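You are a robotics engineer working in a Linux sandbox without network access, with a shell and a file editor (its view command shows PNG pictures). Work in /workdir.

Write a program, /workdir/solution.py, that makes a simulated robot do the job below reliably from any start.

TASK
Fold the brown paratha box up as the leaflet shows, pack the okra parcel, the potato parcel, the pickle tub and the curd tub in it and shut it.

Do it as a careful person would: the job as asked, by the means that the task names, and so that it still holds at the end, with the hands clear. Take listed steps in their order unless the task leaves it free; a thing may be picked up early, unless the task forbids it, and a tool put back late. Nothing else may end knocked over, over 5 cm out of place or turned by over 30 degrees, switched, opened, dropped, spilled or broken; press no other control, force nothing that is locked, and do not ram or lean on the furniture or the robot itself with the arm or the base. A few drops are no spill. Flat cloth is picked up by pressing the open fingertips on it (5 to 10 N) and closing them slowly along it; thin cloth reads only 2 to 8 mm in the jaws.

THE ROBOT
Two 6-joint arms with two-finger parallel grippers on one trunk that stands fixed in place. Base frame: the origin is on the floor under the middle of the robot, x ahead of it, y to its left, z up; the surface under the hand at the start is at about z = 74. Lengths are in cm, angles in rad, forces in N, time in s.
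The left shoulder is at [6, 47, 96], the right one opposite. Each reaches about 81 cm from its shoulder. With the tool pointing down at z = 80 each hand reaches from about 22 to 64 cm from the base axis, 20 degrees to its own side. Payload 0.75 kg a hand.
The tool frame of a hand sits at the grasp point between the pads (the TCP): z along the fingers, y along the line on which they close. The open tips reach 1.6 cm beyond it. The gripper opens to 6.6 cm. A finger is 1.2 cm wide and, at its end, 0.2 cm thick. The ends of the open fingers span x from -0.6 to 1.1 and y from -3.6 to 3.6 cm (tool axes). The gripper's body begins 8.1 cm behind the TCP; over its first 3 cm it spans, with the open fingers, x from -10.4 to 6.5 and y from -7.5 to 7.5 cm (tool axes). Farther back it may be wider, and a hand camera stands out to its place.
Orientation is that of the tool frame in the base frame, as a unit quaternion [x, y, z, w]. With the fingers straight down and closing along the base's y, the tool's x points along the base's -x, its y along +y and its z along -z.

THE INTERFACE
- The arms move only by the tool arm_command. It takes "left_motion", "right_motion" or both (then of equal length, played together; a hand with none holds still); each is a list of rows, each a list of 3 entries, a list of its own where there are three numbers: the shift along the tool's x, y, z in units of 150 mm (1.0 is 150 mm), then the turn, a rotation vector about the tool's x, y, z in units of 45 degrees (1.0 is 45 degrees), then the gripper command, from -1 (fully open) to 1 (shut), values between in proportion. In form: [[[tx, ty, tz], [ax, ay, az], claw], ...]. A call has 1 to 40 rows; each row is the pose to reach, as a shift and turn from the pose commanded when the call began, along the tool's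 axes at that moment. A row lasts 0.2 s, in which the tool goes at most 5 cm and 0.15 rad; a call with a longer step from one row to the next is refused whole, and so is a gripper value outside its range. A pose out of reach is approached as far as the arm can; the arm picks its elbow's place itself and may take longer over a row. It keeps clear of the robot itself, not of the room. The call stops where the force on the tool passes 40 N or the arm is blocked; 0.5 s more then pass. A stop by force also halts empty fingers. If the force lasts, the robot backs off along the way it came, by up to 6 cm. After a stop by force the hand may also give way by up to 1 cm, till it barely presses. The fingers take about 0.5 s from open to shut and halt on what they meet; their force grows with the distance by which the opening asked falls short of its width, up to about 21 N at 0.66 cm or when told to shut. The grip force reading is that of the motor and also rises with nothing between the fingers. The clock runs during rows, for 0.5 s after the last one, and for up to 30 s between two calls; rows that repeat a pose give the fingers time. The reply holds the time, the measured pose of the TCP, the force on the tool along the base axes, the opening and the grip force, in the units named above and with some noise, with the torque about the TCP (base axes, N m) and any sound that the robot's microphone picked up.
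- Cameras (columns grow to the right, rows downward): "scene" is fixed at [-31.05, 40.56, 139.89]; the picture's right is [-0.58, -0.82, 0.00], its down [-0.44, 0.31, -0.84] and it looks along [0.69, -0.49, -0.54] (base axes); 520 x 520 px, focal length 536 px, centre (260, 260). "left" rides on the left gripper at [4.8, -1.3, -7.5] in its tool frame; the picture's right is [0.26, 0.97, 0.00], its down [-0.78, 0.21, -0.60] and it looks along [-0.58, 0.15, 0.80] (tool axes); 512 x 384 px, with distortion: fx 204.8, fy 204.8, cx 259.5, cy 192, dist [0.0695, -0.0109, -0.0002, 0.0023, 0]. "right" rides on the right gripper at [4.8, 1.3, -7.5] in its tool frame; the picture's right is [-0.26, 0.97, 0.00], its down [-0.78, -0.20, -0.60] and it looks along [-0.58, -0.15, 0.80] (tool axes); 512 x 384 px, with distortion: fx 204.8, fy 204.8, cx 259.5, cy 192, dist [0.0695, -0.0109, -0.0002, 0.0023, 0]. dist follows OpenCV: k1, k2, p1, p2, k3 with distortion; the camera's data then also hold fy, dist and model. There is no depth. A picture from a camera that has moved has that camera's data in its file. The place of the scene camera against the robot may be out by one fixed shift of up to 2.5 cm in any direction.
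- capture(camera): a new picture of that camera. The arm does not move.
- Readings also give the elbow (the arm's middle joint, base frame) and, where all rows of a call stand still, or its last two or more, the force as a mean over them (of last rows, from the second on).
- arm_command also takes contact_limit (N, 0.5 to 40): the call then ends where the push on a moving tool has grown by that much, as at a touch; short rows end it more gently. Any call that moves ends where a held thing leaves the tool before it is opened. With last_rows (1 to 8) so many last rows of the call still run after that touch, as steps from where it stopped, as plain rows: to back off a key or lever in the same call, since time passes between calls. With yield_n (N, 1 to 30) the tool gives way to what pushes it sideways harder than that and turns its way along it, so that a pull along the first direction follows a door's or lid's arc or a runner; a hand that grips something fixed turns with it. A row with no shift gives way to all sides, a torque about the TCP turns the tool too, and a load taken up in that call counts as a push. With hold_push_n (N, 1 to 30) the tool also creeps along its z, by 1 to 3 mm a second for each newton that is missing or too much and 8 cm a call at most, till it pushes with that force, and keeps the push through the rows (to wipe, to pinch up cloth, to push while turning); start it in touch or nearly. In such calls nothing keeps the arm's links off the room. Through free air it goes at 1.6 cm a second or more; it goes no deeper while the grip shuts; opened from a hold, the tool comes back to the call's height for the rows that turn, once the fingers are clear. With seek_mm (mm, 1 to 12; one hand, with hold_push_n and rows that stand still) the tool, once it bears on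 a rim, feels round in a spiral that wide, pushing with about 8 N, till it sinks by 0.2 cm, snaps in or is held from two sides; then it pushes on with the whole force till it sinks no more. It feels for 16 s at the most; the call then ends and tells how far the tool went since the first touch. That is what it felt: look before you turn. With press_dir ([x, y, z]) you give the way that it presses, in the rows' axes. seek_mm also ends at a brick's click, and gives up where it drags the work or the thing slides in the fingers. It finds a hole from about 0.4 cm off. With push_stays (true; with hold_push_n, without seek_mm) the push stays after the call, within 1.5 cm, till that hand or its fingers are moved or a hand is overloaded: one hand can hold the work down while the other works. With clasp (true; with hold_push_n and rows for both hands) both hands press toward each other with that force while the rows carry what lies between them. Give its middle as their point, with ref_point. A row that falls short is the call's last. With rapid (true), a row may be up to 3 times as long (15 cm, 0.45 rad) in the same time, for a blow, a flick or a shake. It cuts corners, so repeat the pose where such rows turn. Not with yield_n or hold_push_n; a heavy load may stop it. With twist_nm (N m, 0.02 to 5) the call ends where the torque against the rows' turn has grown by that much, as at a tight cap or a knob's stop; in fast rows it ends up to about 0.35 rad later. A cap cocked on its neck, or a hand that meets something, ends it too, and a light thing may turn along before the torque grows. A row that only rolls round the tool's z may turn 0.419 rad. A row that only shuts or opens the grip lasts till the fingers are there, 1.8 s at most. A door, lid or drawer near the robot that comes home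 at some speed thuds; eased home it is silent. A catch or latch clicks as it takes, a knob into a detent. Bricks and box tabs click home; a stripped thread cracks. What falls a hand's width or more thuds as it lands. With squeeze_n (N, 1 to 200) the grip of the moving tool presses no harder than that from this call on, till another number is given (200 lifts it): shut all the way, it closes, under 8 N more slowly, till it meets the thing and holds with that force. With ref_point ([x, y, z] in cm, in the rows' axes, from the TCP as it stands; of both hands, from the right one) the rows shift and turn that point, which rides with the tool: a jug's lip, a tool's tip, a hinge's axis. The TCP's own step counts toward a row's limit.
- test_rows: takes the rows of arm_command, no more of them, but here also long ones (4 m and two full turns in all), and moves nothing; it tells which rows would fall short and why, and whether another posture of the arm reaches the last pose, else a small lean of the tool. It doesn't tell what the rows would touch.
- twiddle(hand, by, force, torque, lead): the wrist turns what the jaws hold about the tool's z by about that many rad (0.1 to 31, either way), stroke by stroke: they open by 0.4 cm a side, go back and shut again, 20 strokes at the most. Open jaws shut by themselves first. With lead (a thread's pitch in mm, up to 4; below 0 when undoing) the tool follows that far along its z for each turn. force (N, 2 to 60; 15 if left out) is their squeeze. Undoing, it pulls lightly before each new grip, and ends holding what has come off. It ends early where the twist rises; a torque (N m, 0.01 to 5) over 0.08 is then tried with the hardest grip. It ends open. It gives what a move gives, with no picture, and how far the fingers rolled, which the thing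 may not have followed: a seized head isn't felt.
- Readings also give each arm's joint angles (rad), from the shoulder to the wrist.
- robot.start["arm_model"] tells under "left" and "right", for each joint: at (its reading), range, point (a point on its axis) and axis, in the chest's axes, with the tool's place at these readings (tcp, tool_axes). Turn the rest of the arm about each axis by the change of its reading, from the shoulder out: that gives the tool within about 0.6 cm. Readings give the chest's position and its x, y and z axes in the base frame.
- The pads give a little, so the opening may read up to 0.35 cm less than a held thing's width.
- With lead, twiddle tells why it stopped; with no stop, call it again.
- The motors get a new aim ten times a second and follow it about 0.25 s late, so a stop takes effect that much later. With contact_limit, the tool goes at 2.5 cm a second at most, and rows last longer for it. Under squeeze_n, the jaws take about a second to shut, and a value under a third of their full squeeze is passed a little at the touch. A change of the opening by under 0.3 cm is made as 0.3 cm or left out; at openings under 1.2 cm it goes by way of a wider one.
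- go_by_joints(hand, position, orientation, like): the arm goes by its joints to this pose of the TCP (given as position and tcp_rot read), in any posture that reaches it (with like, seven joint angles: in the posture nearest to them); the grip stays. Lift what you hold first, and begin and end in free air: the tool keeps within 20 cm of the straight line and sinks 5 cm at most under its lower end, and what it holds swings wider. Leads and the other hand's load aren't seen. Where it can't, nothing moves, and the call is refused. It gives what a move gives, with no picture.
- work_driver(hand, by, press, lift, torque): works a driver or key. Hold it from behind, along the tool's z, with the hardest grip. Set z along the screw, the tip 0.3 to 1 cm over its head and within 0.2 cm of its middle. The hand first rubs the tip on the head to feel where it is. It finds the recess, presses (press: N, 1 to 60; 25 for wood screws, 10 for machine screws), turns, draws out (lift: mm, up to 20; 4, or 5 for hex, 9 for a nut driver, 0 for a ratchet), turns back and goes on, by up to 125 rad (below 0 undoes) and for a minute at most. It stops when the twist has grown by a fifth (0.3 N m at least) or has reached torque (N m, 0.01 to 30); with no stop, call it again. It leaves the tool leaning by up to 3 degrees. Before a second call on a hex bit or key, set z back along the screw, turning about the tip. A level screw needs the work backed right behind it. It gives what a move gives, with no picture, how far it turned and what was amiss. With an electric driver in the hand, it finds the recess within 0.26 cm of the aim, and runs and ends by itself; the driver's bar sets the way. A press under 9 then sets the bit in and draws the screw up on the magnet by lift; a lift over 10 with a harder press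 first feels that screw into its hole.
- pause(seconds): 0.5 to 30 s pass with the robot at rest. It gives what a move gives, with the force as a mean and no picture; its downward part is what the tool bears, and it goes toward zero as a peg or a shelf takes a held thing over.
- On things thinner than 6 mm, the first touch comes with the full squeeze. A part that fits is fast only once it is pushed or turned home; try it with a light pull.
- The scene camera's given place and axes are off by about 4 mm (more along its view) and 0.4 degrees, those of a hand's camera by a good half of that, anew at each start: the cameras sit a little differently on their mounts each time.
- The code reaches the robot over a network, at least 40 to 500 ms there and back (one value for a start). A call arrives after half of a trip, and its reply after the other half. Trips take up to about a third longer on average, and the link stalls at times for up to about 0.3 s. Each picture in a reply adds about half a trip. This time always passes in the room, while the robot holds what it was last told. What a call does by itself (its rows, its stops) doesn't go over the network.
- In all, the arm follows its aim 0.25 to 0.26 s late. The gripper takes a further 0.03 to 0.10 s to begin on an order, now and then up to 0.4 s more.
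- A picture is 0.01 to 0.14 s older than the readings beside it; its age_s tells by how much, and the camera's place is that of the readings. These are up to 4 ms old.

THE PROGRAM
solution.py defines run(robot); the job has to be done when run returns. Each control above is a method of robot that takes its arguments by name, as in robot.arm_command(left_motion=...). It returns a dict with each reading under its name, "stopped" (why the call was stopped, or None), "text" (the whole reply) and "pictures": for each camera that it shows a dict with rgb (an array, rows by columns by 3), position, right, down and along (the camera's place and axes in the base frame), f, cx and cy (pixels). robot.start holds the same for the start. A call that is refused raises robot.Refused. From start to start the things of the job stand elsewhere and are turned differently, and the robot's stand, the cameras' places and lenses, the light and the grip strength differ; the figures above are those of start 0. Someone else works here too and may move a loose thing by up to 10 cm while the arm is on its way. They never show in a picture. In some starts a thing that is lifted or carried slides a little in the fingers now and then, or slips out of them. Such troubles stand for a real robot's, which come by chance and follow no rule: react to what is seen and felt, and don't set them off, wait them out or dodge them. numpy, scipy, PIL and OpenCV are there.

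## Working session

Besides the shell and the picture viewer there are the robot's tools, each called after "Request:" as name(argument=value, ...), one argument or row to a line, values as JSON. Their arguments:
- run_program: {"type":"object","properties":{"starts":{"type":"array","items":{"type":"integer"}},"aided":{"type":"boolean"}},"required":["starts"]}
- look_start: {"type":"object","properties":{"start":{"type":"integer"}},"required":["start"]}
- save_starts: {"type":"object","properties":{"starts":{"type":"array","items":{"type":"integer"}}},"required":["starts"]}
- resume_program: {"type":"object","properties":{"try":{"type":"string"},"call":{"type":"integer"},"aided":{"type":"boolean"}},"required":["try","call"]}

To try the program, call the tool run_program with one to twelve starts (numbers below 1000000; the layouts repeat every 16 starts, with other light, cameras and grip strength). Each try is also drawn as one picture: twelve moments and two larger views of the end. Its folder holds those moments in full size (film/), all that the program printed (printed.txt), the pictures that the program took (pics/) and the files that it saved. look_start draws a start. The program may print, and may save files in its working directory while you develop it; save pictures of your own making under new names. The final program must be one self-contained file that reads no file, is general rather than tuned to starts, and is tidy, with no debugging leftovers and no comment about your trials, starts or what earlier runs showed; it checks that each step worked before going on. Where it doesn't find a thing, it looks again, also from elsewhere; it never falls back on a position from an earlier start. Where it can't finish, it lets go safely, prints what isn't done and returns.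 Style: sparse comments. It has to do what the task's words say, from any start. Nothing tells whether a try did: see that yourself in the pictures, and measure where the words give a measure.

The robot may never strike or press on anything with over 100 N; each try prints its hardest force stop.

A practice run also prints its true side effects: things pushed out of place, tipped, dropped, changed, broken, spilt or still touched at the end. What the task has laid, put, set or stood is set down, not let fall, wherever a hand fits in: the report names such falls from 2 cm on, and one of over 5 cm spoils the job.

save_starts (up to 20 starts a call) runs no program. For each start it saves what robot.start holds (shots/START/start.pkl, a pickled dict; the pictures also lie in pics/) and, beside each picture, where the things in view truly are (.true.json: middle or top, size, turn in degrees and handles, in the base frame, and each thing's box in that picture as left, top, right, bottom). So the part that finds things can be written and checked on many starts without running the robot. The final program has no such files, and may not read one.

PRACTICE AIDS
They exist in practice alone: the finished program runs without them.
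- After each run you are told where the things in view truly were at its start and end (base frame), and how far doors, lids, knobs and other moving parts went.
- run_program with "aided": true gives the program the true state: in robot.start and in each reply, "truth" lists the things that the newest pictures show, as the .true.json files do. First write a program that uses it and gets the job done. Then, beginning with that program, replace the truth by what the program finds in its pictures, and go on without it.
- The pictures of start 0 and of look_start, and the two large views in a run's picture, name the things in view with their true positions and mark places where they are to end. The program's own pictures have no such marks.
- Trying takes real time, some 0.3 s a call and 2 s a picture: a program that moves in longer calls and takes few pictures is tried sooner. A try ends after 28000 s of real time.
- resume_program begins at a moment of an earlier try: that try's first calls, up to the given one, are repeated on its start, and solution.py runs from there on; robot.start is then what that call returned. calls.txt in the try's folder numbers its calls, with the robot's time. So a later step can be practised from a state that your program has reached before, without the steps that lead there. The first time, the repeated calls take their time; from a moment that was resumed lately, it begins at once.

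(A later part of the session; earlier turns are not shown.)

```bash
cd /workdir/src; cat items.py room.py t11.py; sed -n 1,170p kin.py
```

```text
class Top:
    """A picture cast onto a level plane, in square cells."""

    def __init__(self, view, middle, half, cell):
        self.cell = cell
        self.points = np.mgrid[-half:half:cell, -half:half:cell, 0:1].transpose(1, 2, 3, 0)[:, :, 0] + middle
        pixels = view.project(self.points)
        self.light, self.red, self.yellow = (view.sample(image, pixels) for image in view.colours)
        rays = self.points - view.p
        self.seen = view.sample(view.open, pixels) * (np.hypot(rays[..., 0], rays[..., 1]) < -1.4 * rays[..., 2])
        self.grey = self.tinted(-0.17, -0.24, 0.16) * np.clip(4 * (self.light + 0.1), 0, 1)

    def tinted(self, red, yellow, within):
        return self.seen * np.clip(2 - 1.5 * np.hypot(self.red - red, self.yellow - yellow) / within, 0, 1)

    def stencil(self, heading):
        """Distances from the middle along and across a heading."""
        x, y = np.mgrid[-int(3 / self.cell):int(3 / self.cell) + 1, -int(3 / self.cell):int(3 / self.cell) + 1] * self.cell
        return np.abs(x * math.cos(heading) + y * math.sin(heading)), np.abs(y * math.cos(heading) - x * math.sin(heading))

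    def within(self, margin):
        return np.clip(0.5 + margin / self.cell, 0, 1)

    def mean(self, image, weights):
        return cv2.filter2D(np.float32(image), -1, np.float32(weights / weights.sum()), borderType=cv2.BORDER_CONSTANT)


class Item:
    """A thing to pack. Its place is x, y, the height of its foot and the heading of the label on its top."""

    def __init__(self, name, slot):
        self.name, self.slot, self.place = name, slot, None

    def apart(self, points, place=None):
        """How far points lie outside the thing, as seen from above."""
        place = self.place if place is None else place
        local = np.abs((points[..., :2] - place[:2]) @ rot_z(place[3])[:2, :2]) - self.HALF
        return np.linalg.norm(np.maximum(local, 0), axis=-1) + np.minimum(local.max(-1), 0) - self.RADIUS

    def match(self, view, middle, half, cell, headings):
        top = Top(view, middle, half, cell)
        features = self.features(top)
        scores = np.array([self.likeness(top, *features, *top.stencil(heading)) for heading in headings])
        k, i, j = np.unravel_index(scores.argmax(), scores.shape)
        return scores[k, i, j], top.points[i, j], headings[k]

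    def spot(self, view, near, reach):
        """Looks for the thing round a place whose height it has; tells if it is there."""
        _, middle, heading = self.match(view, near[:3] + self.HEIGHT * UP, reach + 3, 0.25, np.radians(np.arange(0, 180, 15)))
        self.score, middle, heading = self.match(view, middle, 3.5, 0.1, heading + np.radians(np.arange(-10, 11, 2)))
        if self.score > 0.55:
            self.place = vec(*middle[:2], near[2], heading)
        return self.score > 0.55


class Parcel(Item):
    HALF, RADIUS, WIDTH, HEIGHT, TURNS = (2.2, 6.25), 0, 4.4, 2.4, np.radians([0, 180])

    def __init__(self, name, slot, tint):
        super().__init__(name, slot)
        self.tint = tint

    def features(self, top):
        return top.tinted(*self.tint, 0.45), top.grey

    @staticmethod
    def likeness(top, label, foil, u, v):
        inside = top.within(np.minimum(1.6 - u, 1.12 - v))
        rim = top.within(np.minimum(1.95 - u, 1.6 - v)) - inside
        return (top.mean(label, inside) - top.mean(label, rim)) * np.minimum(2 * top.mean(foil, (u < 1.6) * (v > 1.6) * (v < 2.5)), 1)


class Tub(Item):
    HALF, RADIUS, WIDTH, HEIGHT, TURNS = (0, 0), 2.5, 5.0, 2.8, np.radians(np.arange(0, 360, 30))


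class Pickle(Tub):
    @staticmethod
    def features(top):
        return [top.seen * np.clip(3 * (top.red - top.yellow - 0.3), 0, 1), top.seen]

    @staticmethod
    def likeness(top, red, seen, u, v):
        label = top.within(np.minimum(1.9 - u, 0.65 - v))
        return top.mean(red, top.within(2.45 - np.hypot(u, v)) - label) * top.mean(seen - red, label)


class Curd(Tub):
    def features(self, top):
        paper = cv2.morphologyEx(top.light, cv2.MORPH_CLOSE, np.ones((2 * int(0.5 / top.cell) + 1,) * 2))
        white = top.tinted(-0.17, -0.24, 0.16) * np.clip(5 * (paper - 0.2), 0, 1)
        ink = np.clip((paper - top.light - 0.03) / 0.12, 0, 1)
        gx, gy = np.gradient(top.light, top.cell)
        outline = np.zeros_like(ink)
        for x, y in map(polar, range(0, 360, 15)):
            step = cv2.dilate(np.float32(np.clip(np.abs(x * gx + y * gy) / (np.hypot(gx, gy) + 0.03), 0, 1) ** 4), np.ones((2, 2)))
            outline += np.roll(step, np.round(-self.RADIUS / top.cell * vec(x, y)).astype(int), (0, 1)) / 24
        return white * ink, white * (1 - ink), np.minimum(outline / 0.5, 1)

    @staticmethod
    def likeness(top, ink, white, outline, u, v):
        text = top.within(np.minimum(1.85 - u, 0.6 - v))
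        lid = top.within(2.4 - np.hypot(u, v)) - text
        return 1.3 * top.mean(ink, text) * top.mean(white, lid) ** 2 * outline


def order():
    return [Parcel("okra parcel", (0, -5.8, 90), (-0.82, 0.34)), Parcel("potato parcel", (0, 0.05, 90), (0.44, 0.5)),
            Pickle("pickle tub", (3.7, 5.5, 0)), Curd("curd tub", (-3.7, 5.5, 0))]


class Room:
    """A map of the table: its near edge, and how far each place is from what stands on it."""

    CELLS = np.mgrid[0:101, -100:61, TABLE:TABLE + 1].transpose(1, 2, 3, 0)[:, :, 0]
    HAND = np.vstack([Arm.BODY, [(0.4, 3.5, 1.6), (0.4, -3.5, 1.6), (0.4, 5, -3), (0.4, -5, -3)]])

    def __init__(self, views, card):
        seen, bare, brown = (sum(view.sample(getattr(view, kind), view.project(self.CELLS)) > 0.5 for view in views)
                             for kind in ("clear", "bare", "evidence"))
        table = bare > 0.3 * seen
        under = card.hidden((self.CELLS - UP).reshape(-1, 3), card.at(0, 0, 1e4), card.state).reshape(seen.shape)
        free = table | ((cv2.dilate(np.uint8(under), np.ones((5, 5))) > 0) & (bare + brown > 0.5 * seen))
        self.edge = np.median(cv2.medianBlur(np.uint8(free), 3)[:, 30:130].argmax(0))
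        free[:int(self.edge) + 3] = True
        free = cv2.morphologyEx(cv2.medianBlur(np.uint8(free), 3), cv2.MORPH_CLOSE, np.ones((3, 3)))
        free = cv2.morphologyEx(free, cv2.MORPH_OPEN, np.ones((5, 5))) > 0
        self.distance = np.where(free, distance_transform_edt(free) - 0.5, 0.5 - distance_transform_edt(~free))

    def clearance(self, points):
        """Takes things to rise from their outline no more steeply than the leaflet's stand."""
        level = map_coordinates(self.distance, [points[..., 0], points[..., 1] + 100], order=1, mode="nearest")
        return (level + 0.73 * (points[..., 2] - TABLE)).min(-1)

    def hand_slack(self, arm, p, R):
        points = p[..., None, :] + self.HAND @ R.swapaxes(-1, -2)
        backed = np.where(points[..., 2] < TABLE + 0.6, points[..., 0] - self.edge - 1, np.inf).min(-1)
        inboard = 77 - np.abs(p[..., 1] - arm.hand * R[..., 1, 2])
        return np.minimum.reduce([arm.slack(p, R), self.clearance(points) - 0.5, backed, inboard])

    def box_slack(self, points):
        off_trunk = np.where(points[..., 2] > TABLE + 0.7, points[..., 0] - TRUNK - 1.2, np.inf).min(-1)
        return np.minimum.reduce([self.clearance(points) - 0.5, off_trunk, points[..., 0].mean(-1) - self.edge - 3.5])
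"""smoke test with a robot that follows its commands"""
from lib import *
import traceback
class Refused(Exception): pass
class Bot:
    Refused=Refused
    def __init__(s,i):
        s.start=start(i); s.r={k:v for k,v in s.start.items() if k not in("pictures","arm_model")}
        s.arms={h:Arm(h,s.start) for h in HANDS}
        s.q={h:np.array(s.r[h+"_joint angles"])[Arm.USED] for h in HANDS}
        s.calls=s.rows=s.pics=0; s.width={h:0 for h in HANDS}; s.click=0; s.worst=9; s.where=""
    def arm_command(s,left_motion=None,right_motion=None,**kw):
        h="left" if left_motion else "right"; m=left_motion or right_motion
        assert 1<=len(m)<=40
        a=s.arms[h]; p0,R0=a.forward(s.q[h]); p,R=p0,R0
        for t,w,c in m:
            p1,R1=p0+R0@np.array(t)*15,R0@rot(np.array(w)*math.pi/4)
            assert np.linalg.norm(p1-p)<=5 and np.linalg.norm(rotvec(R.T@R1))<=0.15 and -1<=c<=1 and np.isfinite(t+w).all()
            p,R=p1,R1; s.q[h],spare=a.inverse(p,R,s.q[h])
            lim=min(14*np.minimum(s.q[h]-a.range[:,0],a.range[:,1]-s.q[h]).min(),spare,a.off_trunk(p,R)+0.8)
            if lim<0: print("      LIMIT",s.calls,h,p,"%.1f"%lim,s.q[h],[f.name for f in traceback.extract_stack()[-7:-2]]) if s.where!=s.calls else 0; s.where=s.calls
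        q=np.zeros(7); q[Arm.USED]=s.q[h]; s.calls+=1; s.rows+=len(m)
        s.r=dict(s.r,stopped=None,text="heard: click, click" if s.click else ""); s.r[h+"_joint angles"]=list(q); s.r[h+"_position"]=list(p)
        s.r[h+"_finger_gap"]=max(min(3.3-3.39*c,6.6),s.width[h]); s.r[h+"_finger_force"]=9; s.r[h+"_ft_force"]=[0,0,20]
        return s.r
class V:
    def __init__(s): s.clear=s.bare=np.ones((9,9))
    def project(s,p): return p[...,:2]*0+4
    sample=staticmethod(View.sample)
def view(self,hand): B.pics+=1; return V()
Eyes.view=view
Arm.give=lambda *a:np.zeros(6)
Arm.droop=lambda *a:(np.zeros(6),np.zeros(6))
Card.track=lambda self,view,unsure:0.9
def spot(self,view,near,reach):
    t=TRUE[self.name]
    if np.linalg.norm(t[:2]-near[:2])>reach+1: return False
    self.place=vec(*t[:2],near[2],t[3]); return True
Item.spot=spot
Pack.recheck=lambda *a:None
_b=Pack.bring
def bring(self,hand,item,p,R):
    B.width[hand]=B.r[hand+"_finger_gap"]=item.WIDTH; ok=_b(self,hand,item,p,R); B.width[hand]=0
    if ok: TRUE[item.name]=self.last[3].copy()
    return ok
Pack.bring=bring
_r=Pack.route
def route(self,item):
    t=time.time(); w=self.last=_r(self,item); print("      route",item.name,w[0],w[1],w[2]*(1,1,1,57.3),w[3]*(1,1,1,57.3),"%.1fs"%(time.time()-t)); return w
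Pack.route=route
_l=Roll.latch
def latch(self,*a):
    B.click=1; r=_l(self,*a); B.click=0; return r
Roll.latch=latch
_h=Held.do
def hdo(self,*o): _h(self,*o)
Held.do=hdo
_p=Shop.plan
def plan(self,work):
    t=time.time(); pl=_p(self,work); b,s,m=self.rate(work,self.card.place[None]); room=self.room_for(work.shapes,self.card.place[None])[0]
    if pl or s[0]<0.3 or room<0: print("   ",work.title[-22:],work.options[b[0]],"slack %.1f room %.1f"%(s[0],room),*(("->",np.round(pl[0]*(1,1,57.3)),pl[1]) if pl else ()),"%.1fs"%(time.time()-t))
    return pl
Shop.plan=plan
for i in map(int,sys.argv[1].split(',')):
    B=Bot(i); J=Job(B); room=Room.__new__(Room); room.edge,room.distance,J.eyes.card.state,err=pickle.load(open(f'/tmp/room{i}.pkl','rb'))
    T=load(sorted(glob.glob(f"/workdir/runs/063_start{i}/p*.pkl"))[19])["truth"]
    TRUE={n:vec(*T[n]["centre"][:2],74,math.radians(T[n].get("yaw",0))) for n in [o.name for o in order()]}
    for h in HANDS: J.rig.arms[h].error=err[h]; J.rig.give_up(h)
    J.shop=Shop(J.rig,J.eyes,room); print(i,J.eyes.card.place*(1,1,57.3))
    out=[]
    for s in J.steps[1:]:
        c=B.calls,B.rows,B.pics
        try: s()
        except Exception: traceback.print_exc(limit=-3); break
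        out.append("%s %d/%d/%d"%(s.__name__,B.calls-c[0],B.rows-c[1],B.pics-c[2]))
    print("  ",*out)
import collections
import copy
import itertools
import math
import re

import cv2
import numpy as np
from scipy.ndimage import distance_transform_edt, map_coordinates, maximum_filter
from scipy.optimize import least_squares
from scipy.spatial.transform import Rotation

cv2.setNumThreads(1)

HANDS = ("left", "right")
UP = np.array([0.0, 0.0, 1.0])
TABLE = 74.0
TRUNK = 17.4
FULL_GAP = 6.6


def partner(hand):
    return HANDS[hand == "left"]


def vec(*v):
    return np.array(v, float)


def unit(v):
    v = np.asarray(v, float)
    return v / np.linalg.norm(v)


def rot(v):
    return cv2.Rodrigues(np.asarray(v, float).reshape(3, 1))[0]


def rotvec(R):
    return Rotation.from_matrix(R).as_rotvec()


def rot_about(k, a):
    i, j = (k + 1) % 3, (k + 2) % 3
    R, c, s = np.zeros(np.shape(a) + (3, 3)), np.cos(a), np.sin(a)
    R[..., i, i], R[..., j, j], R[..., j, i], R[..., i, j], R[..., k, k] = c, c, s, -s, 1
    return R


def rot_y(a):
    return rot_about(1, a)


def rot_z(a):
    return rot_about(2, a)


def polar(degrees):
    return vec(math.cos(math.radians(degrees)), math.sin(math.radians(degrees)))


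def wrap(a):
    return (a + math.pi) % (2 * math.pi) - math.pi


def axes(z, y):
    """Tool orientation with the fingers along z, closing as nearly as possible along y."""
    z = unit(z)
    y = unit(np.asarray(y, float) - z * np.dot(y, z))
    return np.column_stack([np.cross(y, z), y, z])


DOWN = axes(-UP, (0, 1, 0))


class Arm:
    """Kinematics of one arm; `error` holds joint offsets, base turn and shift, camera turn and shift."""

    USED = [0, 1, 3, 4, 5, 6]
    STIFFNESS = np.array([7000.0, 24000.0, 20000.0, 12000.0, 16000.0, 3000.0])
    BODY = np.array([(x, y, z) for x, y in ((-10.4, 0), (6.5, 0), (2.5, 7.5), (2.5, -7.5), (-2.5, 7.5), (-2.5, -7.5))
                     for z in (-8.1, -12)])

    def __init__(self, hand, start):
        model = start["arm_model"][hand]
        points = np.array(model["point"])
        self.sign = -1.0 if hand == "left" else 1.0
        self.shoulder = points[1] + np.round(start["chest position"], 1)
        self.upper = np.linalg.norm(points[3] - points[1])
        self.fore = np.linalg.norm(points[5] - points[3])
        self.hand = np.linalg.norm(np.array(model["tcp"]) - points[5])
        elbow = points[3] - points[1]
        heading = self.sign * model["at"][0]
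        reach = elbow[0] * math.cos(heading) + elbow[1] * math.sin(heading)
        self.crank = math.atan2(reach, elbow[2]) - model["at"][1]
        self.range = np.array(model["range"])[self.USED]
        self.error = np.zeros(18)

    def forward(self, q):
        turn = rot_z(self.sign * q[0])
        elbow = self.shoulder + turn @ rot_y(q[1] + self.crank)[:, 2] * self.upper
        fore = turn @ rot_y(q[1] + q[2])
        R = fore @ rot_z(self.sign * q[3]) @ rot_y(q[4]) @ rot_z(self.sign * q[5])
        return elbow + fore[:, 2] * self.fore + R[:, 2] * self.hand, R

    def inverse(self, p, R, near=None):
        """Joint angles with the elbow up, and the reach that is left over."""
        d = p - R[..., 2] * self.hand - self.shoulder
        heading, slope = np.arctan2(d[..., 1], d[..., 0]), np.arctan2(np.hypot(d[..., 0], d[..., 1]), d[..., 2])
        spare = self.upper + self.fore - np.linalg.norm(d, axis=-1)
        far = self.upper + self.fore - np.maximum(spare, 0.15)
        inner = [np.arccos(np.clip((a * a + far * far - b * b) / (2 * a * far), -1, 1))
                 for a, b in ((self.upper, self.fore), (self.fore, self.upper))]
        lift, fore = slope - inner[0] - self.crank, slope + inner[1]
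        W = (rot_z(heading) @ rot_y(fore)).swapaxes(-1, -2) @ R
        roll, spin = np.arctan2(W[..., 1, 2], W[..., 0, 2]), np.arctan2(W[..., 2, 1], -W[..., 2, 0])
        bend = np.arccos(np.clip(W[..., 2, 2], -1, 1))
        q = np.stack([self.sign * heading, lift, fore - lift, self.sign * roll, bend, self.sign * spin], -1)
        if near is not None:
            flipped = np.r_[q[:3], q[3] + math.pi, -bend, q[5] + math.pi]
            q = min((near + wrap(o - near) for o in (q, flipped)), key=lambda o: np.abs(o - near).sum())
        return q, spare

    def give(self, q, force, at):
        """How far the soft joints must be driven past q to push with this force at a point of the tool."""
        p, R = self.forward(q)
        moved = [self.forward(q + d) for d in 1e-5 * np.eye(6)]
        return np.array([force @ (p1 - p + (R1 - R) @ at) for p1, R1 in moved]) / 1e-5 / self.STIFFNESS

    def droop(self, q):
        """How far the joints must be driven past q to bear the weight of the arm, and to overcome their friction."""
        fore = rot_y(q[1] + q[2])
        hand = fore @ rot_z(self.sign * q[3]) @ rot_y(q[4]) * self.hand
        out = vec(self.upper * math.sin(q[1] + self.crank), self.fore * fore[0, 2], hand[0, 2])
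        weight = vec(0, -out @ (0.24, 0.5, 0.15), -out @ (0, 0.18, 0.15), 0, 0.27 * hand[2, 0], 0)
        return weight / 1e3, vec(3.2, max(0.72 * abs(weight[1]) - 1.8, 5), 6.2, 2.8, 2.8, 2.3) / 1e3

    def true_pose(self, q, error=None):
        e = self.error if error is None else error
        p, R = self.forward(q + e[:6])
        base = rot(e[6:9])
        return self.shoulder + base @ (p - self.shoulder) + e[9:12], base @ R

    def joints_for(self, p, R, near=None):
        e = self.error
        base = rot(e[6:9])
        q, spare = self.inverse(self.shoulder + (p - e[9:12] - self.shoulder) @ base, base.T @ R,
                                None if near is None else near + e[:6])
        return q - e[:6], spare

    def off_trunk(self, p, R):
        return p[..., 0] + (R[..., 0, :] @ self.BODY.T).min(-1) - TRUNK - 0.8

    def slack(self, p, R):
        """By about how many cm a pose is clear of the limits of the arm; takes arrays of poses too."""
        q, spare = self.joints_for(p, R)
        limits = 14 * np.minimum(q - self.range[:, 0], self.range[:, 1] - q).min(-1) - 0.2
        wrist = 12 * np.minimum(q[..., 4] - 0.3, 2.0 - np.abs(q[..., 3]))
        return np.minimum.reduce([spare - 0.3, limits, wrist, self.off_trunk(p, R)])

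    def corrected(self, q, p, R, error=None):
        """The true place of a frame on the gripper that reads as (p, R) at joint angles q."""
        p0, R0 = self.forward(q)
        p1, R1 = self.true_pose(q, error)
        return p1 + R1 @ R0.T @ (p - p0), R1 @ R0.T @ R

    def camera(self, q, p, R, error=None):
        e = self.error if error is None else error
        p, R = self.corrected(q, p, R, e)
        return p + R @ e[15:18], R @ rot(e[12:15])
```

```bash
cd /workdir/src; cat p2.py; python3 p2.py; ls /workdir/runs | tail -30; cat lib.py
```

```text
from lib import *
for i in sorted([int(os.path.basename(d)) for d in glob.glob("/workdir/shots/*")],key=lambda i:(i%16,i)):
    T={}
    for f in glob.glob(f"/workdir/shots/{i}/pics/*true.json"):
        J=json.load(open(f)); J=J if isinstance(J,list) else J.get("things",J)
        for t in J: T[t["name"]]=t
    s=pickle.load(open(f"/workdir/shots/{i}/start.pkl","rb")); A={h:Arm(h,s) for h in HANDS}; out=[]
    if i==0: print([(k,T[k].get("size")) for k in T if "box" not in k])
    for it in order():
        if it.name not in T: out.append("?"); continue
        t=T[it.name]; pl=vec(*t["centre"][:2],74.4,math.radians(t.get("yaw",0))); need=99
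        for tilt in np.arange(0,25,1.0):
            best=max(A[h].slack(*Pack.hold(pl+(0,0,0,a),sk,sg*tilt)) for h in HANDS for a in (it.TURNS if len(it.TURNS)<3 else it.TURNS) for sk in (0,12,24,35,-12,-24) for sg in ((1,-1) if tilt else (1,)))
            if best>0: need=tilt; break
        out.append("%s [%.0f %.0f] %.0f"%(it.name[:3],*pl[:2],need)+(" y%.0f"%(t["yaw"]%180) if it.name.startswith("okra") else ""))
    b=T.get("brown paratha box",{}); tr=[t for k,t in T.items() if k.endswith("tray")]
    print(i%16,i,*out,"| box",b.get("centre",[0,0])[:2],round(b.get("yaw",0)%360-180),"| tray",[t["centre"][:2] for t in tr])
[('okra parcel', [4.4, 12.5, 2.4]), ('potato parcel', [4.4, 12.5, 2.4]), ('pickle tub', [5.0, 5.0, 2.8]), ('curd tub', [5.0, 5.0, 2.8]), ('order tray', [15.0, 25.0, 1.3])]
0 0 okr [44 25] 0 y56 pot [40 20] 0 pic [54 19] 0 cur [50 13] 0 | box [30.2, -18.8] -37 | tray [[46.1, 19.8]]
0 16 okr [44 25] 0 y56 pot [40 20] 0 pic [54 19] 0 cur [50 13] 0 | box [30.2, -18.8] -37 | tray [[46.1, 19.8]]
1 1 okr [46 9] 0 y133 pot [41 14] 0 pic [37 0] 0 cur [32 6] 0 | box [32.5, -30.1] 6 | tray [[40.3, 8.3]]
1 17 okr [46 9] 0 y133 pot [41 14] 0 pic [37 0] 0 cur [32 6] 0 | box [32.5, -30.1] 6 | tray [[40.3, 8.3]]
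2 2 okr [44 1] 0 y99 pot [43 8] 0 pic [32 -1] 0 cur [31 6] 0 | box [34.7, -37.1] 3 | tray [[38.9, 3.9]]
2 18 okr [44 1] 0 y99 pot [43 8] 0 pic [32 -1] 0 cur [31 6] 0 | box [34.7, -37.1] 3 | tray [[38.9, 3.9]]
3 3 okr [37 2] 0 y24 pot [43 4] 0 pic [32 13] 0 cur [38 16] 0 | box [36.4, -29.6] 14 | tray [[38.1, 7.3]]
3 19 okr [37 2] 0 y24 pot [43 4] 0 pic [32 13] 0 cur [38 16] 0 | box [36.3, -29.7] 14 | tray [[38.1, 7.3]]
4 4 okr [64 14] 18 y148 pot [58 18] 0 pic [58 4] 0 cur [51 8] 0 | box [43.6, -25.6] -5 | tray [[58.4, 12.2]]
4 20 okr [64 14] 18 y148 pot [58 18] 0 pic [58 4] 0 cur [51 8] 0 | box [43.6, -25.6] -5 | tray [[58.4, 12.2]]
4 36 okr [64 14] 18 y148 pot [58 18] 0 pic [58 4] 0 cur [51 8] 0 | box [43.6, -25.6] -5 | tray []
4 52 okr [64 14] 18 y148 pot [58 18] 0 pic [58 4] 0 cur [51 8] 0 | box [43.6, -25.6] -5 | tray [[58.4, 12.2]]
5 5 okr [58 10] 11 y136 pot [53 14] 0 pic [50 1] 0 cur [44 6] 0 | box [49.7, -27.2] 9 | tray [[52.2, 8.6]]
5 21 okr [58 10] 11 y136 pot [53 14] 0 pic [50 1] 0 cur [44 6] 0 | box [49.7, -27.2] 9 | tray [[52.2, 8.6]]
5 37 okr [58 10] 11 y136 pot [53 14] 0 pic [50 1] 0 cur [44 6] 0 | box [49.7, -27.2] 9 | tray [[52.2, 8.6]]
5 53 okr [58 10] 11 y136 pot [53 14] 0 pic [50 1] 0 cur [44 6] 0 | box [49.7, -27.2] 9 | tray []
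6 6 okr [45 31] 0 y42 pot [40 26] 0 pic [53 22] 0 cur [48 17] 0 | box [38.6, -13.0] -7 | tray [[45.5, 25.0]]
6 22 okr [45 31] 0 y42 pot [40 26] 0 pic [53 22] 0 cur [48 17] 0 | box [38.6, -13.0] -7 | tray [[45.5, 25.0]]
7 7 okr [49 15] 0 y179 pot [42 15] 0 pic [49 3] 0 cur [42 3] 0 | box [33.8, -26.0] -25 | tray [[45.2, 10.5]]
7 23 okr [49 15] 0 y179 pot [42 15] 0 pic [49 3] 0 cur [42 3] 0 | box [33.8, -26.0] -25 | tray [[45.2, 10.5]]
8 8 okr [57 21] 0 y146 pot [51 25] 0 pic [51 10] 0 cur [45 14] 0 | box [42.5, -11.5] -16 | tray [[51.7, 18.7]]
8 24 okr [57 21] 0 y146 pot [51 25] 0 pic [51 10] 0 cur [45 14] 0 | box [42.5, -11.5] -16 | tray [[51.7, 18.7]]
9 9 okr [51 8] 0 y110 pot [49 14] 0 pic [40 3] 0 cur [37 10] 0 | box [27.0, -28.3] -13 | tray [[45.6, 9.0]]
9 25 okr [51 8] 0 y110 pot [49 14] 0 pic [40 3] 0 cur [37 10] 0 | box [27.0, -28.3] -13 | tray [[45.6, 9.0]]
10 10 okr [42 16] 0 y78 pot [40 9] 0 pic [54 14] 0 cur [52 7] 0 | box [33.2, -27.6] -28 | tray [[45.5, 11.6]]
10 26 okr [42 16] 0 y78 pot [40 9] 0 pic [54 14] 0 cur [52 6] 0 | box [33.1, -27.6] -28 | tray [[45.5, 11.6]]
11 11 okr [47 22] 0 y119 pot [43 27] 0 pic [36 15] 0 cur [32 22] 0 | box [41.9, -17.5] 1 | tray []
11 27 okr [47 22] 0 y119 pot [43 27] 0 pic [36 15] 0 cur [32 22] 0 | box [41.9, -17.5] 1 | tray [[40.8, 22.1]]
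12 12 okr [41 20] 0 y84 pot [42 26] 0 pic [29 21] 0 cur [29 28] 0 | box [27.9, -9.9] -16 | tray [[36.5, 23.4]]
12 28 okr [41 20] 0 y84 pot [42 26] 0 pic [29 21] 0 cur [29 28] 0 | box [27.9, -9.9] -16 | tray [[36.5, 23.4]]
13 13 okr [36 14] 0 y171 pot [43 13] 0 pic [37 26] 0 cur [45 25] 0 | box [39.3, -15.7] 10 | tray [[40.0, 17.8]]
13 29 okr [36 14] 0 y171 pot [43 13] 0 pic [37 26] 0 cur [45 25] 0 | box [39.3, -15.7] 10 | tray [[40.0, 17.8]]
14 14 okr [41 17] 0 y93 pot [41 10] 0 pic [53 18] 0 cur [54 11] 0 | box [33.2, -23.1] 8 | tray [[45.9, 13.9]]
14 30 okr [41 17] 0 y93 pot [41 10] 0 pic [53 18] 0 cur [54 11] 0 | box [33.2, -23.1] 8 | tray []
15 15 okr [49 16] 0 y96 pot [48 22] 0 pic [37 14] 0 cur [36 21] 0 | box [35.1, -20.5] 5 | tray [[44.0, 18.5]]
15 31 okr [49 16] 0 y96 pot [48 22] 0 pic [37 14] 0 cur [36 21] 0 | box [35.1, -20.5] 5 | tray [[44.0, 18.5]]
065_start11
065_start13
065_start2
065_start3
065_start4
065_start5
065_start6
065_start7
065_start8
065_start9
066_start0
066_start10
066_start2
066_start5
066_start6
066_start7
067_start13
068_start1
068_start12
068_start14
068_start15
068_start16
068_start18
068_start19
068_start20
068_start21
068_start22
068_start23
068_start9
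069_start1
"""Offline harness."""
import os, sys, pickle, glob, time, json
D = os.path.dirname(os.path.abspath(__file__))
for _f in os.environ.get("PARTS", "kin.py rig.py see.py eyes.py room.py shop.py works.py items.py pack.py job.py").split():
    if os.path.exists(f"{D}/{_f}"): exec(compile(open(f"{D}/{_f}").read(), _f, "exec"))
np.set_printoptions(precision=2, suppress=True, linewidth=200)
def start(i): return pickle.load(open(f"/workdir/shots/{i % 16}/start.pkl", "rb"))
class Fake:
    def __init__(s, i): s.start = start(i)
def load(f):
    d = pickle.load(open(f, "rb"))
    if d["pic"]["rgb"].ndim < 3: d["pic"]["rgb"] = cv2.imdecode(d["pic"]["rgb"], 1)
    return d
def true_state(card, T):
    b = T["brown paratha box"]; s = np.zeros(len(card.state))
    s[:2] = b["centre"][:2]; s[5] = wrap(math.radians(b["yaw"] + 180))
    for n in card.NAMES[1:]:
        if n in T: s[card.index(n)] = math.radians(T[n].get("now", 0))
    return s
def replay(run, i, last=20):
    fs = sorted(glob.glob(f"/workdir/runs/{run:03d}_start{i}/p*.pkl"))[:last]
    ds = [load(f) for f in fs]
    rig = Rig(Fake(i)); E = Eyes(rig)
    for h in HANDS: rig.arms[h].error = ds[-1]["error"][h]
    E.card.state = ds[-1]["state"]
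    V = [View(d["pic"], rig.arms[d["pic"]["camera"]], E.tints[d["pic"]["camera"]]) for d in ds if d["pic"]["camera"] in HANDS]
    return rig, E, V, ds[-1]["truth"]
def view_of(f, i):
    d = load(f); h = d["pic"]["camera"]; arm = Arm(h, start(i)); arm.error = d["error"][h]
    return View(d["pic"], arm, d["tints"].astype(float)), d
def draw(card, view, state=None, scale=1.5, extra=()):
    im = cv2.resize(view.rgb[:, :, ::-1] * (0.6 + 0.4 * view.clear[..., None]), None, fx=scale, fy=scale, interpolation=cv2.INTER_CUBIC).clip(0, 255).astype(np.uint8)
    for s, col in [(card.state if state is None else state, (0, 255, 0))] + [(e, (0, 0, 255)) for e in extra]:
        for q in card.outline_in(view, s)[1]: cv2.circle(im, tuple(int(v) for v in np.round((q + .5) * scale - .5)), 1, col, -1)
    return im[::-1, ::-1].copy()
def sheet(ims, cols, out="/workdir/v/m.png"):
    ims = list(ims) + [ims[0] * 0] * (-len(ims) % cols)
    cv2.imwrite(out, np.vstack([np.hstack(ims[i:i + cols]) for i in range(0, len(ims), cols)]))
```

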